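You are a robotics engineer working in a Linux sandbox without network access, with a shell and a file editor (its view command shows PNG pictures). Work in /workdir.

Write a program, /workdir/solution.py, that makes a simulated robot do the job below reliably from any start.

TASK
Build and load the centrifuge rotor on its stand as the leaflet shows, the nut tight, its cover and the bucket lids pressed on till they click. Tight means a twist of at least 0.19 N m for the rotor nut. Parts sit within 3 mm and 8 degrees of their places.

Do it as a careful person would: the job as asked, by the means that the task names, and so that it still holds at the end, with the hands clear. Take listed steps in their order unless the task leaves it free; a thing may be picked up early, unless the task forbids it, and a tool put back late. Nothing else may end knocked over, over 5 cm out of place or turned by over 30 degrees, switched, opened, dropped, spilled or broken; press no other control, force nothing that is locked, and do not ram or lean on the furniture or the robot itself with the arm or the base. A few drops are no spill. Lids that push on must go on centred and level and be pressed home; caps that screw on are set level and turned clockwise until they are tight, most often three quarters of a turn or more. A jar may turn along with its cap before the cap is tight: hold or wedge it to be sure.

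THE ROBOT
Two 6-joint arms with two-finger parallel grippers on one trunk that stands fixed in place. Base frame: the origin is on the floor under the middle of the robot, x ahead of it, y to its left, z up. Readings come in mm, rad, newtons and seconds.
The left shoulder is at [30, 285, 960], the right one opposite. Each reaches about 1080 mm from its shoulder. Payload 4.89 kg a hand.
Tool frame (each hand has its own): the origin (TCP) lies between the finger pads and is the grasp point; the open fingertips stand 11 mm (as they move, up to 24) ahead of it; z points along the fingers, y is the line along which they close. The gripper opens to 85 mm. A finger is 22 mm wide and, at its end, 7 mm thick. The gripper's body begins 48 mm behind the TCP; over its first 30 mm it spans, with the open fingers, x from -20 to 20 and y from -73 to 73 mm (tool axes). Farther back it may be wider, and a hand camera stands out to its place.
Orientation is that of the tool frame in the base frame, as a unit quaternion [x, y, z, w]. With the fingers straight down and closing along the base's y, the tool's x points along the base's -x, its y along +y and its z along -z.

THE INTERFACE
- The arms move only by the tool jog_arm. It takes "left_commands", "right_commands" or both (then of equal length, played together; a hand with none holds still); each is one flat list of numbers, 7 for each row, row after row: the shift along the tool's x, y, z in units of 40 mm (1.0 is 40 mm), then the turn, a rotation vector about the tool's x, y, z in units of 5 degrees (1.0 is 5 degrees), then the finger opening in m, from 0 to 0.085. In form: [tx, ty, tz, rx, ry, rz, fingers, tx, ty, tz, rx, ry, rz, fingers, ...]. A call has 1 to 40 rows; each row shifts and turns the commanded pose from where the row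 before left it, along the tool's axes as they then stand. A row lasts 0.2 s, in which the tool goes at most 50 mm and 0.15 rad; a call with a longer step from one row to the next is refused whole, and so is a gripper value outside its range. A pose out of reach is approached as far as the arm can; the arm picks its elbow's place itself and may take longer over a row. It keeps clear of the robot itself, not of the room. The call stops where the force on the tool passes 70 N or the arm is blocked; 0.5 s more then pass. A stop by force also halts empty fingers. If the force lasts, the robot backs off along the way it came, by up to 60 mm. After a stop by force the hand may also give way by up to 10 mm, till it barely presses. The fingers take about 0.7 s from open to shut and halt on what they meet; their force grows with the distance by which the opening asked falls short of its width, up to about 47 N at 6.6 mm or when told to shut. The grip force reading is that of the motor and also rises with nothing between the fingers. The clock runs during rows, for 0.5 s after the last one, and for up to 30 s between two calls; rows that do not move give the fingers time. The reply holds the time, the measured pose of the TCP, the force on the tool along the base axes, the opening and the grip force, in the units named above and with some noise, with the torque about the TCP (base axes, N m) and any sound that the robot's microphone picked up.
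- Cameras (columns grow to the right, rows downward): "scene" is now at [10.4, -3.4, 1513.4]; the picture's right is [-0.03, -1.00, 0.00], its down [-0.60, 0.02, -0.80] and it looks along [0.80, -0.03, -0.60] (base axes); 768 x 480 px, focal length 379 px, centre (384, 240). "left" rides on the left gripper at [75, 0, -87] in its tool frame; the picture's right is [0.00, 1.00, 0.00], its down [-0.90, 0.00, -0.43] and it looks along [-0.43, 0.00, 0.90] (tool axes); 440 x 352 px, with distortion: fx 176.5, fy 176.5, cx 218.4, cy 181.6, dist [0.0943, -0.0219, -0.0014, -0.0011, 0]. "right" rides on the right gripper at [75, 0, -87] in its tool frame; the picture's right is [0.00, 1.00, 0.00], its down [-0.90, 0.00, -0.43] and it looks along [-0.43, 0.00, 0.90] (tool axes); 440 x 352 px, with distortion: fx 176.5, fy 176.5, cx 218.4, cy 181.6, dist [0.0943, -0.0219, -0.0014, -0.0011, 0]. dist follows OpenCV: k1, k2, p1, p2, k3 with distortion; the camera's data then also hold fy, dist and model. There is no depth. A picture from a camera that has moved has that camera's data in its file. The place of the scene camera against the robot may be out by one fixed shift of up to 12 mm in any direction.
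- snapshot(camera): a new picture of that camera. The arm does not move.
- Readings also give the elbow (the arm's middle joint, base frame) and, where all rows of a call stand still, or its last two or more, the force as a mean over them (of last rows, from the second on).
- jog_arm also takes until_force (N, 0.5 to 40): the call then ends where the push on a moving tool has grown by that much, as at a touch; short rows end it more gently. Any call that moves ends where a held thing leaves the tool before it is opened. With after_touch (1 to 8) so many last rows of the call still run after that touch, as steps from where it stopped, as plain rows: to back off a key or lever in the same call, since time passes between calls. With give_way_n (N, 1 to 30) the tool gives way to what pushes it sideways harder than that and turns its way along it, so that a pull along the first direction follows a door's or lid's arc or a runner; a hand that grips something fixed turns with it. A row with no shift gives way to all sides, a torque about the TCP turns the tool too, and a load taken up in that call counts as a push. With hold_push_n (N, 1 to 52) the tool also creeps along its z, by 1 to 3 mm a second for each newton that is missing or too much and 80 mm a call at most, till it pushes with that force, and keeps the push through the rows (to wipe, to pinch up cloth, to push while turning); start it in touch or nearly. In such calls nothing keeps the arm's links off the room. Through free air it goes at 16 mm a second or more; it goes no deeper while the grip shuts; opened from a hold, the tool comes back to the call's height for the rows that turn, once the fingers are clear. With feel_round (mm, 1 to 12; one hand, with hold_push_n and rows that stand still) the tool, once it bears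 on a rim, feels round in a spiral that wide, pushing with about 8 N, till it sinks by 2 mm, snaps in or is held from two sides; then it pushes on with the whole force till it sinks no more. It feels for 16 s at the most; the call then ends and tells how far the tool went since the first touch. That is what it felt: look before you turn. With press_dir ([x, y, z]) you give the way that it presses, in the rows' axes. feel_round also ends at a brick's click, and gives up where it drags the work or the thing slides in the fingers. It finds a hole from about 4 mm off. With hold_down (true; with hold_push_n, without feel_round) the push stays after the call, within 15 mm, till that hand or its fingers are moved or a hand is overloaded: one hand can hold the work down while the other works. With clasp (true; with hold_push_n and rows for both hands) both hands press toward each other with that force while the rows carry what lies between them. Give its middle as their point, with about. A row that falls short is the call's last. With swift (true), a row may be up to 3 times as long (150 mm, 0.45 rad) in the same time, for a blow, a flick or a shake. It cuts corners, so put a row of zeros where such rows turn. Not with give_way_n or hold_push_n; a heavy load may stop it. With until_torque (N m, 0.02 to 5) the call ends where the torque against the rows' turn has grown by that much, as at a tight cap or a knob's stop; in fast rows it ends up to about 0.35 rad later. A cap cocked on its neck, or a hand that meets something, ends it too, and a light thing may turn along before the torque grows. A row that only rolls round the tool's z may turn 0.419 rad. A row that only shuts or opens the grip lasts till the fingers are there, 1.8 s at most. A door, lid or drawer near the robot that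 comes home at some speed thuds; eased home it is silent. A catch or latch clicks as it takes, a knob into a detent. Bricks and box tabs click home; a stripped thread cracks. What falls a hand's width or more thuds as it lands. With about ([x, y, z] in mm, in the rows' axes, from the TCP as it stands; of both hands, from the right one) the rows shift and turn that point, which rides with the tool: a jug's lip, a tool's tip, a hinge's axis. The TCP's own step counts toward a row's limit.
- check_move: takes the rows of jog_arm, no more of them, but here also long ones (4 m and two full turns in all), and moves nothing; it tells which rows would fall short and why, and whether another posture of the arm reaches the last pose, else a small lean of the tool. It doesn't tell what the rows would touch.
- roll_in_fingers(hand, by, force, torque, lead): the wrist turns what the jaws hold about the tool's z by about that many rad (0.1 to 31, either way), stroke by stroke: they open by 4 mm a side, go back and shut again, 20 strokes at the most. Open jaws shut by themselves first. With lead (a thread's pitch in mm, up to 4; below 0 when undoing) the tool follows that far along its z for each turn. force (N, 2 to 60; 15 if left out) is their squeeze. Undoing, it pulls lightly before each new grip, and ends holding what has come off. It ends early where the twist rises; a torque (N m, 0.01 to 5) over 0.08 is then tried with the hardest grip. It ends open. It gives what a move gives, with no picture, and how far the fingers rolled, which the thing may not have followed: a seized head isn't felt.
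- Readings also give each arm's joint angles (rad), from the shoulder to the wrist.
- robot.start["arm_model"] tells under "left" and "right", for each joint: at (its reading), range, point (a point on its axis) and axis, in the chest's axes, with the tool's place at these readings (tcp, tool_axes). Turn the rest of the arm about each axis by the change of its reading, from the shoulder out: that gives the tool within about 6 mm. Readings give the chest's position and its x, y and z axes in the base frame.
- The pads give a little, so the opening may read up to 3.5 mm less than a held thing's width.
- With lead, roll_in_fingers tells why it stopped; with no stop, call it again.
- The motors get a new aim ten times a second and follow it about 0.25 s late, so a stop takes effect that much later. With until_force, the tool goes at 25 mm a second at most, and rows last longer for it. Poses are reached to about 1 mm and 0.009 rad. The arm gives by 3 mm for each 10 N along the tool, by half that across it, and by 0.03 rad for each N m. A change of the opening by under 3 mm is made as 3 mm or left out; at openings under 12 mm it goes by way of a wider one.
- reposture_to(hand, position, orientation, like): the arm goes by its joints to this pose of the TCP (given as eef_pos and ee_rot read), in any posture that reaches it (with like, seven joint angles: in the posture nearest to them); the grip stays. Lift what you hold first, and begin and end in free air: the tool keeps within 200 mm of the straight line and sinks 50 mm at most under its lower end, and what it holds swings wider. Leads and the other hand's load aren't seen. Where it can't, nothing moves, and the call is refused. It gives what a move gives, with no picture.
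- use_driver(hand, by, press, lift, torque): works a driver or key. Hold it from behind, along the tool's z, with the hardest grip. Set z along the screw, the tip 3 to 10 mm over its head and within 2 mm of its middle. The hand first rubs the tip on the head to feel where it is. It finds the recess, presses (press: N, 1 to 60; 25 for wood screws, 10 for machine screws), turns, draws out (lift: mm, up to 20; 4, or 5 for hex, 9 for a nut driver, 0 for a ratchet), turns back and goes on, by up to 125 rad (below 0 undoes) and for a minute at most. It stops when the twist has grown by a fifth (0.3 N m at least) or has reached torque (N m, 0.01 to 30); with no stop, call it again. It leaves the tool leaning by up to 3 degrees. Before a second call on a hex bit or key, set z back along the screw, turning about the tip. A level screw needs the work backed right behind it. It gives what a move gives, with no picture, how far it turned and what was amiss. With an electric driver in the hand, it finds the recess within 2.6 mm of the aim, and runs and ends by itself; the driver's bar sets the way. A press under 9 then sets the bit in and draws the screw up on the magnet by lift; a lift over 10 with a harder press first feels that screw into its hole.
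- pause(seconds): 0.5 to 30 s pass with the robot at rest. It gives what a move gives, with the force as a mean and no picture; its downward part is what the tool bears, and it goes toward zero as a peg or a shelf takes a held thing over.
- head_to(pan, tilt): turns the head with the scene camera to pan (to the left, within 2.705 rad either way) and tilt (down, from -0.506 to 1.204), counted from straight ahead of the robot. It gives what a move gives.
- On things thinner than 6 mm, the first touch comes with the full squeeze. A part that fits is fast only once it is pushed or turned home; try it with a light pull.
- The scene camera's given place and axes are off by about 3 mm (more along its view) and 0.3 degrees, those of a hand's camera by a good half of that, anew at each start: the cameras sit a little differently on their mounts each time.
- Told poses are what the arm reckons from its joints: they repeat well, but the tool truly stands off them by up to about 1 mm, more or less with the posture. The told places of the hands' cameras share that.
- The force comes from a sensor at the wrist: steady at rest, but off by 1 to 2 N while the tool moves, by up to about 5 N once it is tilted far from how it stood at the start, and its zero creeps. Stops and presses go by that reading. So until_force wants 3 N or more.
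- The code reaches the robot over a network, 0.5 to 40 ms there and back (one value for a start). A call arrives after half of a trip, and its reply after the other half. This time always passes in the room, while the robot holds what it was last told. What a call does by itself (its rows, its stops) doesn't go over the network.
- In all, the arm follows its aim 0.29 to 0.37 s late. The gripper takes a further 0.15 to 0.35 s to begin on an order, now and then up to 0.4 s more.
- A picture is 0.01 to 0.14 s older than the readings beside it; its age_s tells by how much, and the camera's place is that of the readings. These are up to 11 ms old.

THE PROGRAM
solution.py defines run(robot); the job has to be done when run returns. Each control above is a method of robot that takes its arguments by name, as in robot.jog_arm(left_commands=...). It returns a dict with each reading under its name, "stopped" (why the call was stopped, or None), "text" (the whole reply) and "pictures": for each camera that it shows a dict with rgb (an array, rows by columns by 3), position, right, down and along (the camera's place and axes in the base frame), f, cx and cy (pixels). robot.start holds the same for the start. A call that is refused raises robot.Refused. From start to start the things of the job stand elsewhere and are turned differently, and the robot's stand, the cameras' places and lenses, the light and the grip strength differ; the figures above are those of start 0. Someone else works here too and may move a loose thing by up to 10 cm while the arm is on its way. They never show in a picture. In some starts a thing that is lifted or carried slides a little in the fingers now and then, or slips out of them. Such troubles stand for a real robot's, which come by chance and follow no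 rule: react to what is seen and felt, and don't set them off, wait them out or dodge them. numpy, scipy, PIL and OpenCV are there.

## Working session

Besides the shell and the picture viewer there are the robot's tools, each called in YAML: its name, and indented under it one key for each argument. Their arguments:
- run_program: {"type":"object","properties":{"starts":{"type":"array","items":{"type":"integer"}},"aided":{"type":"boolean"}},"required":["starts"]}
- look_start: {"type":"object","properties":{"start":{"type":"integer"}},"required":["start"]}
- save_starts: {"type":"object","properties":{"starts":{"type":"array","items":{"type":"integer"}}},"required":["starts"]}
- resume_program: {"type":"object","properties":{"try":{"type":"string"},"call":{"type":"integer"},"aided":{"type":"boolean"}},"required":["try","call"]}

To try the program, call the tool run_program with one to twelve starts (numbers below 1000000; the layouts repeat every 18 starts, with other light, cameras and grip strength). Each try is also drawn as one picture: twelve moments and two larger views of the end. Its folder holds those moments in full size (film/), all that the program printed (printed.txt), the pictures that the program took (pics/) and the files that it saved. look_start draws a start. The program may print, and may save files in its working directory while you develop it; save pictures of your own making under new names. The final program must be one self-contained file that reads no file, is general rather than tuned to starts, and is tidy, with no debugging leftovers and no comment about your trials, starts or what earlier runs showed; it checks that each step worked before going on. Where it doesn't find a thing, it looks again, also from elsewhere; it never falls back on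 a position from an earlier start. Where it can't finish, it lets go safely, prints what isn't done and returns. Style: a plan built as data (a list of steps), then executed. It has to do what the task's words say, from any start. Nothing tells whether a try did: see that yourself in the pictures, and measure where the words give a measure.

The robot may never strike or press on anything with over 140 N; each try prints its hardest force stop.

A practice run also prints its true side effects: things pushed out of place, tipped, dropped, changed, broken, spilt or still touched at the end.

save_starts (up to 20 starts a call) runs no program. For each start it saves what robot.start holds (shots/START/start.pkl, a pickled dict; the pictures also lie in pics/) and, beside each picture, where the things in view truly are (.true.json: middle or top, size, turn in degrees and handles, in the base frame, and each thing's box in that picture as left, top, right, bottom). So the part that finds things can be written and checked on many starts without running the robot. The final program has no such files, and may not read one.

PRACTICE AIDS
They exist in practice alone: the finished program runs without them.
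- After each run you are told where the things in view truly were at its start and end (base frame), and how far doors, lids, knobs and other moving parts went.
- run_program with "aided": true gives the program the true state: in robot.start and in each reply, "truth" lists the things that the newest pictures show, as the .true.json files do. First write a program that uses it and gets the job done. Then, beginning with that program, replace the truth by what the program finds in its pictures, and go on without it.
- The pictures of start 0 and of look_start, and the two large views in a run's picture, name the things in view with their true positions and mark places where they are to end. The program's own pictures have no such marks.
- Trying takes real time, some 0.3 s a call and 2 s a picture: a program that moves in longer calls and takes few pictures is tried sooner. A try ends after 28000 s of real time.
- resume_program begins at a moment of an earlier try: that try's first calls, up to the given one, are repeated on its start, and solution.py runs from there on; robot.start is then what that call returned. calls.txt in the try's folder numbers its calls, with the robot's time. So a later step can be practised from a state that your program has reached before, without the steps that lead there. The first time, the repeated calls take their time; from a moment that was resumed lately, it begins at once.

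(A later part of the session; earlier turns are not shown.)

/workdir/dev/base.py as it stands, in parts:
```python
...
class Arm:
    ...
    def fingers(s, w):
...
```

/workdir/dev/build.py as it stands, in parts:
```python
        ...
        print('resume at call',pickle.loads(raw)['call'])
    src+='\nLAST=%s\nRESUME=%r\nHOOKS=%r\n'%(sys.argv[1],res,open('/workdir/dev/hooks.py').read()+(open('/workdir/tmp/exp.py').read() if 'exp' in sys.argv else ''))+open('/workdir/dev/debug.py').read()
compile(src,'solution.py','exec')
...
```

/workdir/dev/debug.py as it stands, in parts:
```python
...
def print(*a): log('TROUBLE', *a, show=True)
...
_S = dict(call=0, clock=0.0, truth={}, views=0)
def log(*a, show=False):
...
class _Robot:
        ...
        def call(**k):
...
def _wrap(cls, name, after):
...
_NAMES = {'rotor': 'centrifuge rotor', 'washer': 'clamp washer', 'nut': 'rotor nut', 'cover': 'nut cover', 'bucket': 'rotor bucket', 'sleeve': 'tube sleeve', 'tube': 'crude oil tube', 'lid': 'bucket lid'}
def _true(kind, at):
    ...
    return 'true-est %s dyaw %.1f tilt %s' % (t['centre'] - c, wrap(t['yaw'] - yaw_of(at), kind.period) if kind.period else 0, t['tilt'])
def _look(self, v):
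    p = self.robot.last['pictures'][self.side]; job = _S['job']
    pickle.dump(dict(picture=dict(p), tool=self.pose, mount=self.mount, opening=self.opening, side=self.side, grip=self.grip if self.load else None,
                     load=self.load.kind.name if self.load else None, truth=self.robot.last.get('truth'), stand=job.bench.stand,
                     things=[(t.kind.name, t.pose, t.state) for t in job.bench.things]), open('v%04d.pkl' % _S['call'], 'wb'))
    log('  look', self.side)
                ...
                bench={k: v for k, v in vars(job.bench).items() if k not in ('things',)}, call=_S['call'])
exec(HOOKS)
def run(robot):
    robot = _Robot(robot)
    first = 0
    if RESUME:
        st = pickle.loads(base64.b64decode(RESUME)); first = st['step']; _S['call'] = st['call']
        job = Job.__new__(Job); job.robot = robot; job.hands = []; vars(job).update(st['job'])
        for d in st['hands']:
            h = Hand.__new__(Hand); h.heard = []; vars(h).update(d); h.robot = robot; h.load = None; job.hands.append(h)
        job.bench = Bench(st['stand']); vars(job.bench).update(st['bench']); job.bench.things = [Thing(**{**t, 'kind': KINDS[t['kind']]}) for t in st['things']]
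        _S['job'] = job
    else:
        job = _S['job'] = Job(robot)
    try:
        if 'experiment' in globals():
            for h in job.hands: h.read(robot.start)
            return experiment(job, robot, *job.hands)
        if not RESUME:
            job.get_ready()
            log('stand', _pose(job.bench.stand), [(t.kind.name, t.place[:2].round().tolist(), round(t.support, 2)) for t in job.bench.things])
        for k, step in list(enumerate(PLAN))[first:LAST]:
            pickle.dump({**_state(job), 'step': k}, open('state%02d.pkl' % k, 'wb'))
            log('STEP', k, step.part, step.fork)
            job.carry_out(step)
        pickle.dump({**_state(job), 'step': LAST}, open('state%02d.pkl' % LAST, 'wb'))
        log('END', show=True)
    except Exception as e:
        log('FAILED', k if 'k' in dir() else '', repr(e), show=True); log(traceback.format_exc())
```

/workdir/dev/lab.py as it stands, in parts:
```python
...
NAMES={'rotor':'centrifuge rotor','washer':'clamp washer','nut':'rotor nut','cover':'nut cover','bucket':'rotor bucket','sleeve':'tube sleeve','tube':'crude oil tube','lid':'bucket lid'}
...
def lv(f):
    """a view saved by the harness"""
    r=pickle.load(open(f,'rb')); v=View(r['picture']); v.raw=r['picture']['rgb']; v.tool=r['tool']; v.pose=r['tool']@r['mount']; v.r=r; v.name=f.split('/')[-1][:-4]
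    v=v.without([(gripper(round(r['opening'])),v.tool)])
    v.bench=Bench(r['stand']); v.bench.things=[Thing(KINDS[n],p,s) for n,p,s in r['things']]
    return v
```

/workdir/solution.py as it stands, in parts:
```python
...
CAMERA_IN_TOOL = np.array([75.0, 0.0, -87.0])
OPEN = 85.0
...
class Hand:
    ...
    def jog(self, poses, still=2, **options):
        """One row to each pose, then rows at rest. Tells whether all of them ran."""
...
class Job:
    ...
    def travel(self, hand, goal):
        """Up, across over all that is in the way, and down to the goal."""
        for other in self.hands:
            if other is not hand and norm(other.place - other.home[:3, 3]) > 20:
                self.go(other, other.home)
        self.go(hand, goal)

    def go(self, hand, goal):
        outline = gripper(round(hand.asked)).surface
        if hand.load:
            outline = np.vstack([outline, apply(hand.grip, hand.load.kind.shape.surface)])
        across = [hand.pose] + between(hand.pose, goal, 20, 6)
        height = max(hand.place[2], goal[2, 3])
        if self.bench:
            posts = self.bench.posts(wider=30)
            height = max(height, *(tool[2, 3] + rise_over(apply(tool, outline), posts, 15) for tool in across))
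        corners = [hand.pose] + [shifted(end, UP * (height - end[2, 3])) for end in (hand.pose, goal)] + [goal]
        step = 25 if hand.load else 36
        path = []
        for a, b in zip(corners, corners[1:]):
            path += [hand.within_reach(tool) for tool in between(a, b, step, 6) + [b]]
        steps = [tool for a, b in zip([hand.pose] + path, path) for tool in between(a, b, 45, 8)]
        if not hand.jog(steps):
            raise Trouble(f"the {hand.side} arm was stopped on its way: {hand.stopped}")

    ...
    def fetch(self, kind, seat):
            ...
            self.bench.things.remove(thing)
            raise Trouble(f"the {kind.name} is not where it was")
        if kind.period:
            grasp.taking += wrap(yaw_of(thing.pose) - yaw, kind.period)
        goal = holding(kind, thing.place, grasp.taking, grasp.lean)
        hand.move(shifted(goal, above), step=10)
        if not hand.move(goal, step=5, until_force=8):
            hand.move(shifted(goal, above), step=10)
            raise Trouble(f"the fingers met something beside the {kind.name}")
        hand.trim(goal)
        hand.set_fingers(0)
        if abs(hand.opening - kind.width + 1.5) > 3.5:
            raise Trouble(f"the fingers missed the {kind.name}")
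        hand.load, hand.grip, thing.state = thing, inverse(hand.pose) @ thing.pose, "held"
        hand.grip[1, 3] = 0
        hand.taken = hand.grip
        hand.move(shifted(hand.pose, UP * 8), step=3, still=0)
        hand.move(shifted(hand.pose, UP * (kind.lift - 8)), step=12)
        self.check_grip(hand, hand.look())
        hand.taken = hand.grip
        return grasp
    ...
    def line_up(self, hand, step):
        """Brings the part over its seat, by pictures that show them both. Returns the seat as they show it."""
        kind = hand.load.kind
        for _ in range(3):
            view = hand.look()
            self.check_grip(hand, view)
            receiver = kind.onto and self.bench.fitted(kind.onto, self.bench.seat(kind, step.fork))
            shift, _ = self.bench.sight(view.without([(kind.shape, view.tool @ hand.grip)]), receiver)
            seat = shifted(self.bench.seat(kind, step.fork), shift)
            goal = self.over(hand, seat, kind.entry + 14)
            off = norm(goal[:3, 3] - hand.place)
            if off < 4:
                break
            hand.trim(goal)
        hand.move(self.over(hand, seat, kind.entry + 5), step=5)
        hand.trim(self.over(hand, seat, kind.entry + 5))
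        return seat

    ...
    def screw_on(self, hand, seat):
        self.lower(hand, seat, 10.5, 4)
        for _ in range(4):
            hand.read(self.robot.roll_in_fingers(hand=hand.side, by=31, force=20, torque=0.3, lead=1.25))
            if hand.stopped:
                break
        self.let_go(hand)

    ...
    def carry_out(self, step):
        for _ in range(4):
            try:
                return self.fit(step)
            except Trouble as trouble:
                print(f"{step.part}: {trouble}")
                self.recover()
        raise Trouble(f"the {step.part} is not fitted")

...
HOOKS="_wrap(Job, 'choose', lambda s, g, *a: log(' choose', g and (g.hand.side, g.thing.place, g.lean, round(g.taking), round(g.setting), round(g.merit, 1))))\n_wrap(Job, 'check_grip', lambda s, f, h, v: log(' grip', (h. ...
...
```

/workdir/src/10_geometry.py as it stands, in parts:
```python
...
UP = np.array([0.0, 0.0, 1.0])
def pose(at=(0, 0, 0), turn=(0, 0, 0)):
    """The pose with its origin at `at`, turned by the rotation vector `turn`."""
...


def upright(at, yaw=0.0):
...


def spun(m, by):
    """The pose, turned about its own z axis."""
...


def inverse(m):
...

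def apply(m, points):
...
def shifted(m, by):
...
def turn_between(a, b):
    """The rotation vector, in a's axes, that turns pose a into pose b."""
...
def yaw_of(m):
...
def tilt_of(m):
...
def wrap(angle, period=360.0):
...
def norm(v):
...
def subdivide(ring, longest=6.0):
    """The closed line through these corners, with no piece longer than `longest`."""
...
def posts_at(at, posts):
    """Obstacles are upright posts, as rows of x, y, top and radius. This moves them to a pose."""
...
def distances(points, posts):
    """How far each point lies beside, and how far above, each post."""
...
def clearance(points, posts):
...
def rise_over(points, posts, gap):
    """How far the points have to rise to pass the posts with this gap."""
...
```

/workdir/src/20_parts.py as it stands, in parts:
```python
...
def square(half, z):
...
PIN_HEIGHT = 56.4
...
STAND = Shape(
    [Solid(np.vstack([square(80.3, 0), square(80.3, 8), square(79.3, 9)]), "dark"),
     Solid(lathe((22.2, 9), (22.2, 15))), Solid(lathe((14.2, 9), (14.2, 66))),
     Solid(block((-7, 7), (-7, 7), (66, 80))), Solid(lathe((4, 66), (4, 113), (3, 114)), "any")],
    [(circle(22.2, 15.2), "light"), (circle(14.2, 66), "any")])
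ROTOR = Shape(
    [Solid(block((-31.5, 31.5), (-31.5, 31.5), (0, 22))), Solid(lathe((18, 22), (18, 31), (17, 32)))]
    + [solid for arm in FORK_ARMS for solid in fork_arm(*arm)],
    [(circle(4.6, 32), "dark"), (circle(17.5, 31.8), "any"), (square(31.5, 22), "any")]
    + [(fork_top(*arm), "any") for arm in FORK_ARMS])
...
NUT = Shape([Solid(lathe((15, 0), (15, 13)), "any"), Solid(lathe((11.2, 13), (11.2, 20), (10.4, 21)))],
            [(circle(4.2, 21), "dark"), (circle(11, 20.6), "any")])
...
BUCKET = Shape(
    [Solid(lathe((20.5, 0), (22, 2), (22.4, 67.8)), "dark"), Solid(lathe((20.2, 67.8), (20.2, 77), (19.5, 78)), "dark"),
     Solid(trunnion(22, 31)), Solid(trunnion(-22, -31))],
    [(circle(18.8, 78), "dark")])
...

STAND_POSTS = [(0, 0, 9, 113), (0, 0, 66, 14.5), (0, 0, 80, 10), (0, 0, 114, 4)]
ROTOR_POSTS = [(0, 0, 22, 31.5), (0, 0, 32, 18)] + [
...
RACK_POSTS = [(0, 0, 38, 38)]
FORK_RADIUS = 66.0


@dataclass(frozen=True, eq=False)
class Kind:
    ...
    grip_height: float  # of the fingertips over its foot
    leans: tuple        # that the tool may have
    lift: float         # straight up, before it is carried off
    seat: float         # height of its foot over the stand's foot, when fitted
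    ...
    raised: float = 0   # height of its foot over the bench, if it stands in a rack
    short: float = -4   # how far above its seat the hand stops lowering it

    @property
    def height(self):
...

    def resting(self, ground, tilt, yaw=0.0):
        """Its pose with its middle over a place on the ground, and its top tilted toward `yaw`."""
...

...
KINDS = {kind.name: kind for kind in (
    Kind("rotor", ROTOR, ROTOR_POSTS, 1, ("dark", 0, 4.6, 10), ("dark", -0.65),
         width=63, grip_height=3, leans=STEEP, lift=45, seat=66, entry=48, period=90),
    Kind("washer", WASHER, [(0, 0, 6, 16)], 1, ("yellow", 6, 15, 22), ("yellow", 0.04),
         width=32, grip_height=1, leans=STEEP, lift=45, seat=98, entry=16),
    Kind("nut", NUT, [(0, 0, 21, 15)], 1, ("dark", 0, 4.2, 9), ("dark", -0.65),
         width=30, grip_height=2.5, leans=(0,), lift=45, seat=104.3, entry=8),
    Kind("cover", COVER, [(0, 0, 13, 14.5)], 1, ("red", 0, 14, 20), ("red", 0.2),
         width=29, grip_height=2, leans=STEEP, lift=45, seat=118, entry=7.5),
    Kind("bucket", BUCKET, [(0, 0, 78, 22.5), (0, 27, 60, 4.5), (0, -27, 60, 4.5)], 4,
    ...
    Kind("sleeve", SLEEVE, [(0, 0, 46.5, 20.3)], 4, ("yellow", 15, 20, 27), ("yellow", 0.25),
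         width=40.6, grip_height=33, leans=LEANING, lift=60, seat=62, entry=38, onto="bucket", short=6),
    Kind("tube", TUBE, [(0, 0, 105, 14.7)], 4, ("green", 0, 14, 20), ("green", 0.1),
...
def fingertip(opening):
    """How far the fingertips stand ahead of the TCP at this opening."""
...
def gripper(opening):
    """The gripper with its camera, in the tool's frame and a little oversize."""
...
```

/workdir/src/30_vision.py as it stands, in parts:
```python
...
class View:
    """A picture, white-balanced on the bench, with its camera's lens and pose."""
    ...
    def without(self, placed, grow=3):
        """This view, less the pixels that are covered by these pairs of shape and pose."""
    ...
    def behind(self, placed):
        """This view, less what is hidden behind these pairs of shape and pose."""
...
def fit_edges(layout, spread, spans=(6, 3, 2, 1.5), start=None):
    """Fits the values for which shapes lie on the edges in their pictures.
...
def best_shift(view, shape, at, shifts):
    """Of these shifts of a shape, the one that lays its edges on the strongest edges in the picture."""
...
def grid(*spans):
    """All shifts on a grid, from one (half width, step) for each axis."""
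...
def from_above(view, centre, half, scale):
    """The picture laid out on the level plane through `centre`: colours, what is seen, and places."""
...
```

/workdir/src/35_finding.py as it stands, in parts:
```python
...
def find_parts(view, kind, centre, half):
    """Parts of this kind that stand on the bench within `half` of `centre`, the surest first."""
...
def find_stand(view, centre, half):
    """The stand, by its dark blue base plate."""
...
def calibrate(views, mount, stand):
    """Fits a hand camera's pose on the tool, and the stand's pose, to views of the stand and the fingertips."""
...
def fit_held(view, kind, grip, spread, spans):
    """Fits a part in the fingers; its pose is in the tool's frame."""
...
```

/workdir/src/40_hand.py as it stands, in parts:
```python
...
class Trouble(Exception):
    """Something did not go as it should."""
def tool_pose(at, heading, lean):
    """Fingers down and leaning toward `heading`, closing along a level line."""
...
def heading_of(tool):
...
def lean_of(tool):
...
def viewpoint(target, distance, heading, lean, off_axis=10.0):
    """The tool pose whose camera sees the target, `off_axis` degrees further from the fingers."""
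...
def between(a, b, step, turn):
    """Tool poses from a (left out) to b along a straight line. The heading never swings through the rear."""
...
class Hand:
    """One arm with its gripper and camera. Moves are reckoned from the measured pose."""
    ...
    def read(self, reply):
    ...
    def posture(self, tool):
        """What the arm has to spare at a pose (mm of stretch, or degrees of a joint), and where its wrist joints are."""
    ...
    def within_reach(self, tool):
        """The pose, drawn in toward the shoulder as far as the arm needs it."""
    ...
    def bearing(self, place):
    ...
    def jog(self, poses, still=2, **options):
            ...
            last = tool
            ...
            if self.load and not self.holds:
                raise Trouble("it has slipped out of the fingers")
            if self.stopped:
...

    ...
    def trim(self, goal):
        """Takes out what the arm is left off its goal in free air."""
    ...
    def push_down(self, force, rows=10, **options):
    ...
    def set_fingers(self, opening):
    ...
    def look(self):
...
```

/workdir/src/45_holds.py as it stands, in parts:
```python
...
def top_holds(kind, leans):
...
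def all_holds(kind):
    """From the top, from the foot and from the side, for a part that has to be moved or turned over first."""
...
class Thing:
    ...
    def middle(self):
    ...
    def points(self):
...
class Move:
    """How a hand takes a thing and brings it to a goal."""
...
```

```bash
cd /workdir && python3 - <<'E'
def sub(f,a,b):
    s=open(f).read(); assert a in s,(f,a); open(f,'w').write(s.replace(a,b,1))
sub('src/20_parts.py','''STAND_POSTS = [(0, 0, 9, 113), (0, 0, 66, 14.5), (0, 0, 80, 10), (0, 0, 114, 4)]''',
'''STAND_POSTS = [(0, 0, 7, 80), (0, 0, 15, 22), (0, 0, 66, 14.5), (0, 0, 80, 10), (0, 0, 114, 4)] + [
    (*corner, 8) for corner in subdivide(square(73, 7), 10)]''')
E
cat > src/50_bench.py <<'E'


# ----------------------------------------------------------------- the bench

def spins(kind, at):
    """The turns about a part's axis at which it can be gripped."""
    if 45 < tilt_of(at) < 135:
        return 0, 180
    return range(0, 360, 90 if kind.shape is ROTOR else 10)


def best(moves):
    return max(moves, key=lambda move: move.merit, default=None)


class Bench:
    """What is known about where the stand and the parts are, and how the hands can get at them."""

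    def __init__(self, stand, hands):
        self.stand, self.hands = stand, hands
        self.things = []
        self.rack = np.zeros((0, 4))  # posts for the parts of the rack that have been emptied
        self.failures = []            # tool poses at which something went wrong
        self.upset = False            # whether parts may have fallen over

    def having(self, state, kind=None):
        return [thing for thing in self.things if thing.state == state and kind in (None, thing.kind)]

    def missing(self, kind):
        return kind.count - sum(thing.kind is kind for thing in self.things)

    def below(self, place):
        return np.array([place[0], place[1], self.stand[2, 3]])

    def fitted(self, name, near):
        return min(self.having("fitted", KINDS[name]), key=lambda t: norm(t.place - near[:3, 3]))

    def seat(self, kind, fork=None):
        """Where a part belongs: on the spindle, or in the fork that points this many quarter turns round."""
        if fork is None:
            return self.stand @ pose(UP * kind.seat)
        rotor = self.fitted("rotor", self.stand)
        yaw = yaw_of(self.stand) + 90 * fork
        yaw += wrap(yaw_of(rotor.pose) - yaw, 90)
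        seat = upright(self.below(rotor.place), yaw) @ pose((FORK_RADIUS, 0, kind.seat))
        if kind.onto:
            seat[:2, 3] = self.fitted(kind.onto, seat).place[:2]
        return seat

    def built(self, but=None):
        """The shapes and poses of the stand and of what is on it."""
        return [(STAND, self.stand)] + [(t.kind.shape, t.pose) for t in self.having("fitted") if t is not but]

    def posts(self, but=None, wider=0):
        """All obstacles but one thing, with loose things taken as `wider` than they are."""
        rows = [posts_at(self.stand, STAND_POSTS), self.rack]
        rows += [thing.posts for thing in self.having("fitted") if thing is not but]
        rows += [thing.posts + [0, 0, 0, wider] for thing in self.having("loose") if thing is not but]
        return np.vstack(rows)

    # ---- reading pictures

    def sight(self, view, focus=None, height_spread=0.5):
        """Fits the stand, the rotor and one more fitted thing to a view, and notes how they sit.

        Tells by how much the whole seems shifted in this view, and how well the last of them fitted.
        """
        things = [t for t in self.having("fitted") if t.kind.shape is ROTOR and t is not focus] + [focus] * bool(focus)
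        views = [view.behind(self.built()[1:])] + [view.behind(self.built(but=thing)) for thing in things]
        spread = [1.5, 1.5, 1]
        for thing in things:
            spread += [0.3, 0.3, 0.3, 2] if thing.kind.shape is ROTOR else [2, 2, height_spread, 1e-3]

        def poses(v):
            return [spun(shifted(t.pose, own[:3]), own[3]) for t, own in zip(things, v[3:].reshape(-1, 4))]

        def layout(v):
            shapes = [STAND] + [thing.kind.shape for thing in things]
            return [(part, view.pose, shape, shifted(at, v[:3]))
                    for part, shape, at in zip(views, shapes, [self.stand] + poses(v))]

        fit = fit_edges(layout, spread, (4, 3, 2, 1.5))
        for thing, at in zip(things, poses(fit.values)):
            if thing.kind.shape is ROTOR:
                at[:3, 3] = thing.place
            thing.pose = at
        return fit.values[:3], fit.support(slice(-1, None))

    def take_in(self, view, centre, half):
        """Notes the loose parts that a view shows around a place on the bench, and returns them."""
        view = view.without(self.built())
        wanted = {kind: kind.count - len(self.having("fitted", kind) + self.having("held", kind)) for kind in KINDS.values()}
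        sightings = [(kind, sighting) for kind in wanted if wanted[kind] for sighting in find_parts(view, kind, centre, half)]
        covered, seen = np.zeros_like(view.free), []
        for kind, sighting in sorted(sightings, key=lambda pair: -pair[1].support - 0.1 * math.log(pair[1].count)):
            ahead, aside, _ = apply(inverse(self.stand), sighting.pose[:3, 3])
            mask = view.mask(kind.shape, sighting.pose)
            if not wanted[kind] or ahead > 260 or max(abs(ahead), abs(aside)) < 80 or (mask & covered).sum() > 0.6 * mask.sum():
                continue
            wanted[kind] -= 1
            covered |= mask
            seen.append(self.note(kind, sighting))
        return seen

    def note(self, kind, sighting):
        at = sighting.pose
        thing = next((t for t in self.having("loose", kind) if norm(t.middle - apply(at, UP * kind.height / 2)) < 20), None)
        if thing is None:
            thing = Thing(kind, at)
            self.things.append(thing)
        if kind.period and thing.stands and tilt_of(at) < 20:
            at = spun(at, kind.period * round((yaw_of(thing.pose) - yaw_of(at)) / kind.period))
        if sighting.count >= 0.8 * thing.detail:
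            thing.pose, thing.detail, thing.support = at, sighting.count, sighting.support
        return thing

    # ---- planning

    def merit(self, hand, tool, opening, lift, posts):
        """How good a tool pose is, if the arm can reach it from above and touches nothing there."""
        slack, joints = hand.posture(tool)
        if slack < 4 or lean_of(tool) > 64 or hand.slack(shifted(tool, UP * lift)) < 4:
            return None
        if apply(tool, gripper(opening).corners)[:, 2].min() < self.stand[2, 3] + 1:
            return None
        near = posts[np.linalg.norm(posts[:, :2] - tool[:2, 3], axis=1) - posts[:, 3] < 190]
        room = min(clearance(joints, posts) - WRIST_RADIUS, clearance(apply(tool, gripper(opening).surface), near))
        if room < 2:
            return None
        failed = sum(norm((tool - other)[:2, 3]) < 25 and norm(turn_between(tool, other)) < 20 for other in self.failures)
        awry = abs(wrap(heading_of(tool) - hand.bearing(tool[:3, 3])))
        return min(room, 12) + min(slack, 20) / 5 - lean_of(tool) / 8 - awry / 15 - 1.5 * hand.parked - 6 * failed

    def reaches(self, hand, thing, hold, at, lift):
        """The spins with which a hand can hold a thing at a pose, each with its merit."""
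        posts = self.posts(but=thing)
        merits = {spin: self.merit(hand, spun(at, spin) @ hold.tool, hold.opening, lift, posts)
                  for spin in spins(thing.kind, at)}
        return {spin: merit for spin, merit in merits.items() if merit is not None}

    def moves(self, thing, holds, goals, entry=0.0, period=0):
        """The best way for each hand and hold to bring a thing to each of these goals."""
        for hand, hold in itertools.product(self.hands, holds):
            takings = self.reaches(hand, thing, hold, thing.pose, thing.kind.lift)
            for goal in goals if takings else ():
                settings = self.reaches(hand, thing, hold, goal, entry + HOVER)
                pairs = [(a + b, first, second) for first, a in takings.items() for second, b in settings.items()
                         if not period or (second - first) % period == 0]
                if pairs:
                    merit, first, second = max(pairs)
                    yield Move(hand, thing, hold, first, goal, spun(goal, second) @ hold.tool, merit + 10 * thing.support)

    def moves_to_seat(self, thing, seat):
        kind = thing.kind
        holds = top_holds(kind, kind.leans) if thing.stands or not kind.period else []
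        return self.moves(thing, holds, [seat], kind.entry, kind.period)

    def free_spots(self, thing):
        """A few clear places on the bench, none far from a thing."""
        places = apply(self.stand, grid((105, 35), (560, 35), (0, 1)) - [70, 0, 0])
        room = distances(places, self.posts(but=thing))[0].min(1)
        cost = np.linalg.norm(places - thing.middle, axis=1) - 5 * room.clip(0, 110)
        spots = []
        for place in places[np.argsort(cost)][np.sort(cost) < np.inf]:
            if len(spots) < 6 and all(norm(place - other) > 90 for other in spots):
                spots.append(place)
        return spots

    def move_aside(self, thing, seat, turns=3):
        """A move to a free spot, from which a thing gets to the seat in fewer than `turns` more."""
        kind, posts = thing.kind, self.posts(but=thing)
        spots = self.free_spots(thing)
        standing = [upright(spot) for spot in spots if not kind.raised]
        lying = [kind.lying(spot, yaw) for spot in spots for yaw in range(0, 360, 45) if kind.shape is not ROTOR]
        for goals in (standing, lying):
            goals = [goal for goal in goals if clearance(apply(goal, kind.shape.surface), posts) > 20]
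            for move in sorted(self.moves(thing, all_holds(kind), goals), key=lambda m: -m.merit)[:40]:
                if seat is None or self.gets_on(thing, move.goal, seat):
                    return move
        return None

    def gets_on(self, thing, at, seat):
        """Whether a thing, if it were at this pose, could be taken to the seat or be stood up."""
        was, thing.pose = thing.pose, at
        upright_there = [] if thing.stands or thing.kind.raised else [upright(self.below(thing.middle))]
        gets = any(self.moves_to_seat(thing, seat)) or any(self.moves(thing, all_holds(thing.kind), upright_there))
        thing.pose = was
        return gets

    def next_move(self, kind, seat):
        """What to move so that a part of this kind gets to the seat: a fallen one first, at need its neighbours."""
        things = self.having("loose", kind)
        for group in ([t for t in things if not t.stands], [t for t in things if t.stands]):
            move = best(move for thing in group for move in self.moves_to_seat(thing, seat))
            for thing in group:
                move = move or self.move_aside(thing, seat)
            if move:
                return move
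        apart = {other: min(norm(other.middle - thing.middle) for thing in things)
                 for other in self.having("loose") if things and other.kind is not kind}
        moves = (self.move_aside(other, None) for other in sorted(apart, key=apart.get) if apart[other] < 110)
        return next(filter(None, moves), None)

    def viewpoints(self, thing, target, headings, leans):
        """Merit, hand and tool pose for each clear, close look at a point on a thing."""
        posts = self.posts(but=thing)
        for hand, heading, lean, distance in itertools.product(self.hands, headings, leans, (165, 200, 240)):
            tool = viewpoint(target, distance, heading, lean)
            merit = self.merit(hand, tool, OPEN, 0, self.posts(wider=10))
            ray = np.linspace(target, apply(tool, CAMERA_IN_TOOL), 30)
            if merit is not None:
                yield merit + min(clearance(ray, posts), 15) - distance / 15, hand, tool
E
cat > src/60_job.py <<'E'


# ------------------------------------------------------------------- the job

WORK_AREA = np.array([800.0, 0.0, 900.0])
STAND_VIEWS = {"left": ((-25, 15), (-65, 25), (10, 30)), "right": ((30, 20), (65, 28), (0, 32))}
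# Where a hand looks from: the tool's place beside the stand, its heading and its lean.
SURVEY = {"left": (((-50, 250, 230), 0, 5), ((-120, 30, 200), 0, 0)),
          "right": (((40, -300, 260), 5, 15), ((-80, -280, 260), 0, 0))}
SEARCH = {"left": (((-170, 300, 200), 0, 0), ((-120, 560, 230), 10, 0), ((70, 480, 230), 0, 20),
                   ((80, 130, 230), -40, 22), ((-10, 170, 220), -80, 15)),
          "right": (((-190, -130, 200), 0, 0), ((-190, -400, 200), 0, 0), ((-120, -660, 230), -10, 0),
                    ((60, -560, 230), 0, 20), ((70, -110, 230), 40, 25), ((-20, -90, 220), 80, 18))}
# What is tried when a part does not go in: a shift along the heading, one across it, and a turn.
NUDGES = ((0, 0, 0), (0, 0, 4), (0, 0, -4), (1.5, 0, 0), (-1.5, 0, 0), (0, 1.5, 0), (0, -1.5, 0), (3, 0, 0), (-3, 0, 0))
ATTEMPTS = 10


def headroom(tool, hold, points):
    """How far the tool has to rise for its fingertips to be clear of these points."""
    tips = apply(tool, [(x, 0, fingertip(hold.width)) for x in (-11, 11)])
    return UP * (points[:, 2].max() - tips[:, 2].min() + 22)


class Job:
    def __init__(self, robot):
        self.robot = robot
        self.clicks = []
        self.hands = [Hand(robot, side, self.clicks) for side in ("left", "right")]
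        self.bench = None
        self.lost_at = None       # where a part went missing since the last survey
        self.maybe_seated = False  # whether the present step's part may be on its seat already

    # ---- getting about

    def travel(self, hand, goal):
        """Takes the other hand out of the way, and this one to the goal."""
        for other in self.hands:
            if other is not hand and not other.parked:
                self.go(other, other.home)
        self.go(hand, goal)

    def go(self, hand, goal):
        """Up, across over all that is in the way, and down to the goal."""
        outline = gripper(round(hand.asked or hand.opening)).surface
        if hand.load:
            outline = np.vstack([outline, apply(hand.load.grip, hand.load.thing.kind.shape.surface)])
        height = max(hand.place[2], goal[2, 3])
        if self.bench:
            posts = np.vstack([self.bench.posts(wider=30), [*self.bench.stand[:3, 3], 2000]])
            for tool in [hand.pose] + between(hand.pose, goal, 20, 6):
                rise = max(rise_over(apply(tool, outline), posts, 15), rise_over(hand.posture(tool)[1], posts, WRIST_RADIUS))
                height = max(height, tool[2, 3] + rise)
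        corners = [hand.pose] + [shifted(end, UP * (height - end[2, 3])) for end in (hand.pose, goal)] + [goal]
        path = []
        for a, b in zip(corners, corners[1:]):
            path += [hand.within_reach(tool) for tool in between(a, b, 25 if hand.load else 36, 6.5) + [b]]
        steps = [tool for a, b in zip([hand.pose] + path, path) for tool in between(a, b, 45, 8)]
        if not hand.jog(steps):
            raise Trouble(f"the {hand.side} arm was stopped on its way: {hand.stopped}")
        if norm(path[-1][:3, 3] - hand.place) > 8 or norm(turn_between(path[-1], hand.pose)) > 4:
            raise Trouble(f"the {hand.side} arm did not get where it was sent")

    # ---- looking round

    def get_ready(self):
        for hand in self.hands:
            self.go(hand, hand.home)
        self.robot.head_to(pan=0, tilt=0.6)
        stand = find_stand(View(self.robot.snapshot(camera="scene")["pictures"]["scene"]), WORK_AREA, 400)
        self.bench = Bench(stand.pose, self.hands)
        for hand in reversed(self.hands):
            views = []
            for heading, lean in STAND_VIEWS[hand.side]:
                self.travel(hand, viewpoint(self.bench.stand[:3, 3] + UP * 50, 220, heading, lean, 5))
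                views.append(hand.look())
            hand.mount, self.bench.stand, support = calibrate(views, hand.mount, self.bench.stand)
            for station in SURVEY[hand.side]:
                self.look_from(hand, *station)

    def look_from(self, hand, offset, heading, lean):
        hand.asked = OPEN
        self.travel(hand, tool_pose(self.bench.stand[:3, 3] + offset, heading, lean))
        self.bench.take_in(hand.look(), self.bench.below(hand.place), 330)

    def survey(self):
        """Looks for all loose parts anew, and from further places for as long as one is missing."""
        bench = self.bench
        bench.upset = True
        bench.things = bench.having("fitted")
        for hand in sorted(self.hands, key=lambda h: h.parked):
            for station in SURVEY[hand.side]:
                self.look_from(hand, *station)
        near = (bench.stand[:3, 3] if self.lost_at is None else self.lost_at) - bench.stand[:3, 3]
        stations = [(hand, station) for hand in self.hands for station in SEARCH[hand.side]]
        for hand, station in sorted(stations, key=lambda pair: norm(pair[1][0] - near)):
            if any(bench.missing(kind) > 0 for kind in KINDS.values()):
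                self.look_from(hand, *station)
        self.lost_at = None

    def look_closely(self, thing, target, headings, leans):
        """Finds a loose thing again from the best of these directions."""
        choices = list(self.bench.viewpoints(thing, target, headings, leans))
        if choices:
            _, hand, tool = max(choices, key=lambda choice: choice[0])
            hand.asked = OPEN
            self.travel(hand, tool)
            self.find_again(hand, thing)

    def find_again(self, hand, thing):
        thing.detail = 0
        if thing not in self.bench.take_in(hand.look(), self.bench.below(thing.middle), 130):
            self.bench.things.remove(thing)
            raise Trouble(f"the {thing.kind.name} is not where it was")

    def look_at_pin(self, bucket):
        """A bucket's turn shows truly only when one of its pins faces the camera."""
        for _ in range(3):
            yaw = yaw_of(bucket.pose)
            headings = [yaw + side + off for side in (-90, 90) for off in (-12, 0, 12)]
            self.look_closely(bucket, bucket.place + UP * PIN_HEIGHT, headings, (20, 28, 36))
            if abs(wrap(yaw_of(bucket.pose) - yaw)) < 12:
                return

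    # ---- taking a part

    def fetch(self, kind, seat):
        """Takes a part of this kind in hand, ready to be set on the seat."""
        for _ in range(6):
            if self.lost_at is not None or not self.bench.having("loose", kind):
                self.survey()
            move = self.bench.next_move(kind, seat)
            if move is None:
                self.lost_at = seat[:3, 3]
                raise Trouble("none is found within reach")
            self.take(move, by_pins=kind.shape is BUCKET and move.goal is seat)
            if move.goal is seat:
                return move
            self.put_down(move.hand, move.goal, move.setting)
        raise Trouble("it cannot be brought upright")

    def take(self, move, by_pins):
        hand, thing, hold, kind = move.hand, move.thing, move.hold, move.thing.kind
        if by_pins:
            self.look_at_pin(thing)
        expected = thing.pose
        hand.asked = hold.opening
        above = headroom(move.taking, hold, thing.points)
        self.travel(hand, shifted(move.taking, above))
        self.find_again(hand, thing)
        if by_pins and norm(thing.place - expected[:3, 3]) < 5 and abs(wrap(yaw_of(thing.pose) - yaw_of(expected))) < 15:
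            thing.pose[:3, :3] = expected[:3, :3]
        elif by_pins or norm(turn_between(expected, thing.pose)) > 20:
            raise Trouble(f"the {kind.name} has been moved")
        goal = move.taking
        if self.bench.merit(hand, goal, hold.opening, kind.lift, self.bench.posts(but=thing) - [0, 0, 0, 1]) is None:
            raise Trouble(f"there is no room for the fingers beside the {kind.name}")
        hand.move(shifted(goal, above), step=10)
        if not hand.move(goal, step=5, until_force=8):
            hand.move(shifted(goal, above), step=10)
            raise Trouble(f"the fingers met something beside the {kind.name}")
        hand.trim(goal)
        hand.set_fingers(0)
        if abs(hand.opening - hold.width + 1) > 3.5:
            hand.set_fingers(hold.opening)
            hand.move(shifted(goal, above), step=10)
            raise Trouble(f"the fingers missed the {kind.name}")
        if kind.raised and thing.stands:
            self.bench.rack = np.vstack([self.bench.rack, posts_at(thing.pose, RACK_POSTS)])
        move.taken = move.grip = inverse(hand.pose) @ thing.pose
        move.grip[1, 3] -= apply(move.grip, UP * kind.height / 2)[1]
        hand.load, thing.state = move, "held"
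        hand.move(shifted(hand.pose, UP * 8), step=3, still=0)
        hand.rise(kind.lift - 8, step=12)
        self.check_grip(hand, hand.look(), loosely=not thing.stands)
        move.taken = move.grip

    def check_grip(self, hand, view, loosely=False):
        """Measures how the part sits in the fingers."""
        move, kind = hand.load, hand.load.thing.kind
        if not hand.holds:
            raise Trouble("it has slipped out of the fingers")
        sunk, _ = best_shift(view, kind.shape, view.tool @ move.taken, grid((0, 1), (0, 1), (6, 0.5)) - UP * 5)
        if sunk[2] < -2.5:
            move.taken = inverse(view.tool) @ shifted(view.tool @ move.taken, sunk)
        held = fit_held(view, kind, move.taken, [1.5, 0.3, 0.4, 0.2, 0.7, 0.2], (4, 2, 1.5))
        if held.support < 0.55 or loosely:
            sunk, _ = best_shift(view, kind.shape, view.tool @ move.taken, grid((8, 1), (0, 1), (8, 1)) @ view.tool[:3, :3].T)
            slid = inverse(view.tool) @ shifted(view.tool @ move.taken, sunk)
            wide = fit_held(view, kind, slid, [3, 0.5, 3, 1, 6, 1], (6, 4, 3, 2, 1.5))
            if wide.support > held.support + 0.1:
                held, move.taken = wide, wide.pose
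        if held.support < 0.35:
            raise Trouble("it sits askew in the fingers")
        move.grip = held.pose
        return held

    # ---- setting it down

    def over(self, hand, seat, height, tool=None, period=0):
        """The pose, about as turned as `tool`, that holds the part this far over a seat."""
        grip = hand.load.grip
        spin = yaw_of(inverse(seat) @ (hand.pose if tool is None else tool) @ grip)
        return spun(shifted(seat, UP * height), spin - wrap(spin, period) if period else spin) @ inverse(grip)

    def height_over(self, hand, seat):
        return apply(hand.pose, hand.load.grip[:3, 3])[2] - seat[2, 3]

    def put_down(self, hand, place, tool):
        """Sets the part in hand down loose."""
        thing = hand.load.thing
        self.travel(hand, self.over(hand, place, thing.kind.lift / 2, tool))
        hand.move(self.over(hand, place, -4, tool), step=4, until_force=5)
        self.let_go(hand.load)
        thing.pose, thing.state, thing.detail = place, "loose", 0

    def let_go(self, move):
        hand = move.hand
        hand.load = None
        hand.set_fingers(move.hold.opening)
        hand.rise(headroom(move.setting, move.hold, apply(move.goal, move.thing.kind.shape.corners))[2])

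    def line_up(self, hand, step):
        """Brings the part over its seat, by pictures that show them both. Returns the seat as they show it."""
        kind = step.kind
        for _ in range(3):
            view = hand.look()
            self.check_grip(hand, view)
            receiver = kind.onto and self.bench.fitted(kind.onto, self.bench.seat(kind, step.fork))
            shift, _ = self.bench.sight(view.without([(kind.shape, view.tool @ hand.load.grip)]), receiver)
            seat = shifted(self.bench.seat(kind, step.fork), shift)
            goal = self.over(hand, seat, kind.entry + HOVER, period=kind.period)
            if norm((goal[:3, 3] - hand.place) * [1, 1, 0.5]) < 4:
                break
            hand.trim(goal)
        goal = self.over(hand, seat, kind.entry + 5, period=kind.period)
        hand.move(goal, step=5)
        hand.trim(goal)
        return seat

    def lower(self, hand, seat):
        """Lowers the part onto its seat, giving way sideways and trying round about. Tells whether it went."""
        kind, free = hand.load.thing.kind, hand.force
        axes = upright((0, 0, 0), heading_of(hand.pose))
        for forward, sideways, turn in NUDGES:
            if turn and not kind.period:
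                continue
            aim = spun(shifted(seat, apply(axes, (forward, sideways, 0))), turn)
            for _ in range(4):
                hand.move(*(self.over(hand, aim, height, period=kind.period)
                            for height in (self.height_over(hand, aim) - 0.1, kind.short)),
                          step=2.2, still=0, until_force=4 if kind.shape is NUT else 6)
                hand.jog([], still=2)
                height, push = self.height_over(hand, seat), (hand.force - free) * [1, 1, 0]
                if height < kind.enough:
                    return True
                if norm(push) < 1.5:
                    break
                aim = shifted(aim, push / norm(push) * min(1.2, 0.3 * norm(push)))
            hand.rise(5, step=3)
        return False

    def bring(self, step):
        """Fetches the step's part and holds it on its seat."""
        kind = step.kind
        move = self.fetch(kind, self.bench.seat(kind, step.fork))
        hand = move.hand
        self.maybe_seated = True
        for _ in range(2):
            self.travel(hand, self.over(hand, move.goal, kind.entry + HOVER, move.setting, kind.period))
            move.goal = self.line_up(hand, step)
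            if self.lower(hand, move.goal):
                return move
        raise Trouble("it does not go onto its seat")

    def find_seated(self, step):
        """If the step's part is on its seat, puts the open fingers round it."""
        thing = Thing(step.kind, self.bench.seat(step.kind, step.fork))
        move = best(self.bench.moves(thing, top_holds(step.kind, step.kind.leans), [thing.pose]))
        hand = move.hand
        hand.asked = move.hold.opening
        self.travel(hand, shifted(move.setting, headroom(move.setting, move.hold, thing.points)))
        if not self.is_seated(move, step):
            self.maybe_seated = False
            return None
        self.bench.things.remove(thing)
        move.goal, move.setting = thing.pose, shifted(move.setting, thing.place - move.goal[:3, 3])
        hand.move(shifted(move.setting, UP * max(step.kind.short, 0)), step=4, until_force=6)
        return move

    def is_seated(self, move, step):
        """Looks whether the part is on its seat, and if so notes it as fitted."""
        thing = move.thing
        seat = thing.pose = self.bench.seat(step.kind, step.fork)
        thing.state = "fitted"
        self.bench.things = [other for other in self.bench.things if other is not thing] + [thing]
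        _, support = self.bench.sight(move.hand.look(), thing, 2)
        if support < 0.4 or norm(thing.place - seat[:3, 3]) > 6:
            self.bench.things.remove(thing)
        return thing in self.bench.things

    # ---- the ways of making a part fast

    def screw_on(self, move):
        hand = move.hand
        hand.load = None
        for _ in range(4):
            hand.call("roll_in_fingers", hand=hand.side, by=31, force=20, torque=0.3, lead=1.25)
            if hand.stopped:
                break
        tight = "twist" in (hand.stopped or "")
        self.let_go(move)
        if not tight:
            raise Trouble("it does not get tight")

    def press_on(self, move):
        hand = move.hand
        self.let_go(move)
        hand.set_fingers(0)
        edge = apply(hand.pose, (min(9.5, 3 * lean_of(hand.pose)), 0, fingertip(0)))
        touching = shifted(hand.pose, apply(move.goal, UP * move.thing.kind.height) - edge)
        hand.move(shifted(touching, UP * 8), step=5)
        hand.trim(shifted(touching, UP * 8))
        hand.move(shifted(touching, UP * -3), step=1.2, still=0, until_force=4)
        for force in (15, 30, 45, 52):
            if force < 50 or self.clicks[-1:] != ["snap"]:
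                hand.push_down(force)
        hand.push_down(2)
        hand.move(shifted(touching, UP * 20), step=5)
        if self.clicks[-1:] != ["snap"]:
            raise Trouble("it has not clicked")

    # ---- the steps

    def carry_out(self, step):
        self.maybe_seated = False
        self.clicks.clear()
        for attempt in range(ATTEMPTS):
            try:
                if attempt:
                    self.recover()
                return self.fit(step)
            except Trouble as trouble:
                print(f"{step.part}: {trouble}")
        raise Trouble(f"the {step.part} could not be fitted")

    def fit(self, step):
        move = (self.maybe_seated and self.find_seated(step)) or self.bring(step)
        try:
            step.means(self, move)
        finally:
            self.bench.things = [thing for thing in self.bench.things if thing is not move.thing]
        if not self.is_seated(move, step):
            self.lost_at = move.goal[:3, 3]
            raise Trouble("it is not seen on its seat")

    def recover(self):
        """Empties the hands after a trouble."""
        for hand in self.hands:
            if not hand.parked:
                self.bench.failures.append(hand.pose)
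            if hand.load:
                hand.call("pause", seconds=2)
                move = hand.load
                if hand.holds:
                    self.put_down(hand, move.thing.pose, move.taking)
                    self.maybe_seated = False
                else:
                    hand.load, self.lost_at = None, hand.place
                    self.bench.things.remove(move.thing)
                    self.bench.failures.pop()


@dataclass(frozen=True)
class Step:
    part: str
    means: callable
    fork: int = None

    @property
    def kind(self):
        return KINDS[self.part]


FORKS = (0, 1, 3, 2)  # the far ones first
PLAN = [Step("rotor", Job.let_go), Step("washer", Job.let_go), Step("nut", Job.screw_on), Step("cover", Job.press_on),
        *(Step("bucket", Job.let_go, fork) for fork in FORKS),
        *(Step("sleeve", Job.let_go, fork) for fork in FORKS),
        *(Step("tube", Job.let_go, fork) for fork in FORKS),
        *(Step("lid", Job.press_on, fork) for fork in FORKS)]


def run(robot):
    job = Job(robot)
    job.get_ready()
    for step in PLAN:
        job.carry_out(step)
E
python3 - <<'E'
def sub(f,a,b):
    s=open(f).read(); assert a in s,(f,a); open(f,'w').write(s.replace(a,b,1))
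sub('src/20_parts.py','''    short: float = -4   # how far above its seat the hand stops lowering it
''','''    short: float = -4   # how far above its seat the hand stops lowering it
    enough: float = 9   # how near to its seat it has to get before it is let go
''')
sub('src/20_parts.py','seat=104.3, entry=8)','seat=104.3, entry=8, enough=10.5)')
sub('src/20_parts.py','seat=118, entry=7.5)','seat=118, entry=7.5, enough=5.5)')
sub('src/20_parts.py','onto="bucket", short=6)','onto="bucket", short=6, enough=16)')
sub('src/20_parts.py','FORK_RADIUS = 66.0\n','FORK_RADIUS = 66.0\nHOVER = 14.0  # over the entry to its seat, where a part is lined up\n')
E
cat > dev/hooks.py <<'E'
def _state(job):
    return dict(stand=job.bench.stand, things=[{**vars(t), 'kind': t.kind.name} for t in job.bench.things],
                hands=[{k: v for k, v in vars(h).items() if k not in ('robot', 'load', 'clicks')} for h in job.hands],
                job={k: v for k, v in vars(job).items() if k not in ('robot', 'hands', 'bench', 'clicks')},
                bench={k: v for k, v in vars(job.bench).items() if k not in ('things', 'hands')}, call=_S['call'])
def _restore(robot, st):
    job = Job(robot) if 'arm_model' in robot.start and len(robot.start['pictures']) > 2 else None
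    job = Job.__new__(Job); job.robot = robot; job.hands = []; job.clicks = []; job.lost_at = None; job.maybe_seated = False; vars(job).update(st['job'])
    for d in st['hands']:
        h = Hand.__new__(Hand); vars(h).update(d); h.robot = robot; h.load = None; h.clicks = job.clicks
        h.mirror = np.array([1, 1 if h.side == 'left' else -1, 1]); job.hands.append(h)
    job.bench = Bench(st['stand'], job.hands); vars(job.bench).update(st['bench'])
    job.bench.things = [Thing(**{**t, 'kind': KINDS[t['kind']]}) for t in st['things']]
    return job
def _look(self, v):
    p = self.robot.last['pictures'][self.side]; job = _S['job']
    pickle.dump(dict(picture=dict(p), tool=self.pose, mount=self.mount, opening=self.opening, side=self.side, grip=self.load and self.load.grip,
                     load=self.load and self.load.thing.kind.name, truth=self.robot.last.get('truth'), stand=job.bench.stand,
                     things=[(t.kind.name, t.pose, t.state) for t in job.bench.things]), open('v%04d.pkl' % _S['call'], 'wb'))
    log('  look', self.side)
_wrap(Hand, 'look', _look)
def _move(g):
    return g and '%s %s at %s tilt %.0f: h%.0f l%.0f -> %s tilt %.0f h%.0f l%.0f merit %.1f' % (g.hand.side, g.thing.kind.name, g.thing.middle.round(), tilt_of(g.thing.pose),
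        heading_of(g.taking), lean_of(g.taking), g.goal[:3, 3].round(), tilt_of(g.goal), heading_of(g.setting), lean_of(g.setting), g.merit)
_wrap(Bench, 'next_move', lambda s, g, *a: log(' choose', _move(g)))
_wrap(Job, 'check_grip', lambda s, f, h, v, **k: log(' grip', (h.load.grip - inverse(spun(h.load.hold.tool, 0)) @ pose())[:3, 3], turn_between(h.load.taken, h.load.grip), 'sup', f.support, f.count, _true(h.load.thing.kind, h.pose @ h.load.grip)))
_wrap(Bench, 'sight', lambda s, r, v, f=None, *a: log(' sight', r[0], 'sup', r[1], 'rotor', [round(wrap(yaw_of(t.pose), 90), 1) for t in s.having('fitted', KINDS['rotor'])], f and (f.kind.name, f.place - s.stand[:3, 3], _true(f.kind, shifted(f.pose, r[0])))))
_wrap(Job, 'lower', lambda s, r, h, seat: log(' lowered', r, float(s.height_over(h, seat))))
_wrap(Bench, 'take_in', lambda s, r, *a, **k: log(' seen', [(t.kind.name, t.middle[:2].round(1).tolist(), round(tilt_of(t.pose)), round(t.support, 2), t.detail, _true(t.kind, t.pose)[9:]) for t in r]))
_wrap(Job, 'survey', lambda s, r: log(' SURVEY', [(t.kind.name, t.middle[:2].round().tolist(), round(tilt_of(t.pose)), round(t.support, 2)) for t in s.bench.having('loose')], 'missing', {k.name: s.bench.missing(k) for k in KINDS.values() if s.bench.missing(k)}))
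def _result(s, r, step):
    seat = s.bench.seat(KINDS[step.part], step.fork)
    ts = [t for t in _S['truth'] if t['name'] == _NAMES[step.part] and norm(seat[:2, 3] - t['centre'][:2]) < 20]
    log(' RESULT', step.part, step.fork, [(t['centre'][:2], t['foot_top_z'], t['yaw'], t['tilt']) for t in ts])
_wrap(Job, 'fit', _result)
E
python3 - <<'E'
s=open('/workdir/dev/debug.py').read()
a=s.index('def _look(self, v):'); b=s.index('exec(HOOKS)')
s=s[:a]+s[b:]
a=s.index('        job = Job.__new__(Job)'); b=s.index("        _S['job'] = job\n")
s=s[:a]+'        job = _restore(robot, st)\n'+s[b:]
open('/workdir/dev/debug.py','w').write(s)
s=open('/workdir/dev/hooks.py').read()
s=s.replace("    job = Job(robot) if 'arm_model' in robot.start and len(robot.start['pictures']) > 2 else None\n","")
open('/workdir/dev/hooks.py','w').write(s)
s=open('/workdir/dev/lab.py').read()
s=s.replace("Bench(r['stand'])","Bench(r['stand'],[])")
open('/workdir/dev/lab.py','w').write(s)
E
cat > tmp/plan.py <<'E'
import sys,time,json; sys.path.insert(0,'dev')
from lab import *
class Rb: pass
def layout(k):
    r=pickle.load(open('shots/%d/start.pkl'%k,'rb')); rb=Rb(); rb.start=r
    hands=[Hand(rb,'left',[]),Hand(rb,'right',[])]
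    B=Bench(upright((820,50,900)),hands); seen=set()
    for cam in ('scene','left','right'):
        for t in json.load(open('shots/%d/pics/000_%s.true.json'%(k,cam)))['things']:
            n=[a for a,b in NAMES.items() if b==t['name']]
            if not n or tuple(t['centre']) in seen: continue
            seen.add(tuple(t['centre']))
            B.things.append(Thing(KINDS[n[0]],upright([*t['centre'][:2],t['foot_top_z'][0]],t['yaw'])))
    return B
def desc(g): return g and '%s%s l%d h%d>%s l%d h%d(%d)'%(g.thing.kind.name[0],g.hand.side[0].upper(),lean_of(g.taking)+.5,heading_of(g.taking),'' if g.goal[2,3]>921 and tilt_of(g.goal)<1 else 'ASIDE%s t%d'%(g.goal[:2,3].round(),tilt_of(g.goal)),lean_of(g.setting)+.5,heading_of(g.setting),g.merit)
if __name__=='__main__':
  for k in map(int,sys.argv[1:]):
    B=layout(k); out=[];t0=time.time()
    for st in PLAN:
        kind=st.kind; seat=B.seat(kind,st.fork)
        if not B.having('loose',kind): out.append(st.part[0]+'?'); B.things.append(Thing(kind,seat,'fitted')); continue
        g=B.next_move(kind,seat); out.append(desc(g)); t=g.thing
        t.pose=seat;t.state='fitted'
    print(k,' '.join(map(str,out)),round(time.time()-t0))
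E
python3 tmp/plan.py 4; python3 - <<'E'
import sys; sys.path.insert(0,'/workdir/dev')
from lab import *
for k in (0,5,9):
  r=pickle.load(open('/workdir/shots/%d/start.pkl'%k,'rb')); v=View(r['pictures']['scene'])
  col,seen,pl=from_above(v,np.array([700.,0,900]),900,5.)
  b=col.mean(-1)
  for y in (-700,-300,0,300,700):
    j=np.argmin(abs(pl[0,:,1]-y)); i=np.argmin(abs(pl[:,0,0]-640))
    while b[i,j]>.4 and i>0: i-=1
    print(k,y,pl[i,j,0],end=' | ')
  print()
E
```

```text
4 rL l0 h-2> l0 h0(29) wL l0 h-28> l0 h-30(25) nL l0 h-31> l0 h-30(26) cL l10 h-7> l10 h-30(23) bR l24 h-32> l24 h29(15) bR l24 h-3> l24 h0(16) bR l8 h10> l8 h9(22) bR l8 h-48> l8 h39(18) sL l16 h-34> l16 h-19(21) sR l20 h-1> l20 h49(19) sR l8 h27> l8 h29(22) sR l8 h12> l8 h29(23) tL l20 h23> l20 h-19(20) tL l8 h14> l8 h-19(23) tL l16 h-16> l16 h-30(24) tL l12 h-6> l12 h-30(24) l? l? l? l? 42
0 -700 535.0 | 0 -300 530.0 | 0 0 525.0 | 0 300 525.0 | 0 700 525.0 | 
5 -700 640.0 | 5 -300 515.0 | 5 0 515.0 | 5 300 515.0 | 5 700 515.0 | 
9 -700 520.0 | 9 -300 520.0 | 9 0 615.0 | 9 300 525.0 | 9 700 525.0 | 
```

```bash
cd /workdir && cat > tmp/exp.py <<'E'

def experiment(job, robot, L, R):
    B = job.bench
    plain = Job.find_again
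    def find_again(s, hand, thing):
        if thing.stands: return plain(s, hand, thing)
        hand.look()
        x = min((x for x in _S['truth'] if x['name'] == _NAMES[thing.kind.name]), key=lambda x: norm(thing.middle - x['centre']))
        log('truth', x, thing.middle)
        thing.pose = shifted(thing.pose, (x['centre'] - thing.middle) * [1, 1, 0])
    Job.find_again = find_again
    def tip(thing, inverted, yaws=range(0, 360, 45)):
        kind = thing.kind; spots = B.free_spots(thing); posts = B.posts(but=thing)
        goals = [kind.resting(s, 180) for s in spots] if inverted else [kind.lying(s, y) for s in spots for y in yaws]
        goals = [g for g in goals if clearance(apply(g, kind.shape.surface), posts) > 20]
        move = best(B.moves(thing, all_holds(kind), goals)); log('TIP', _move(move))
        if move:
            job.take(move, False); job.put_down(move.hand, move.goal, move.setting); move.hand.look()
    def photos(thing, headings):
        for h in headings:
            c = list(B.viewpoints(thing, thing.middle, [h], (0, 12, 25)))
            if c:
                _, hand, tool = max(c, key=lambda c: c[0]); hand.asked = OPEN; job.travel(hand, tool); hand.look()
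        log('POSE', thing.kind.name, thing.pose.round(3).tolist())
    for name, n, inv in (('nut', 0, 1), ('cover', 0, 1), ('lid', 0, 1), ('lid', 0, 0), ('sleeve', 0, 1), ('sleeve', 0, 0), ('bucket', 0, 1), ('bucket', 0, 0), ('tube', 0, 0)):
        try:
            things = sorted((t for t in B.having('loose', KINDS[name]) if t.stands), key=lambda t: norm(t.place - R.shoulder))
            thing = things[n]
            tip(thing, False); photos(thing, (-50, 40))
            if inv: tip(thing, True); photos(thing, (0,))
        except Trouble as e:
            log('TROUBLE', e)
            for h in job.hands:
                if h.load: h.load = None; h.set_fingers(OPEN)
    for hand in job.hands:
        for st in SURVEY[hand.side] + SEARCH[hand.side]:
            hand.asked = OPEN; job.travel(hand, tool_pose(B.stand[:3, 3] + st[0], st[1], st[2])); hand.look()
E
python3 dev/build.py 5 016_start5 0 exp
```

```text
resume at call 25
```

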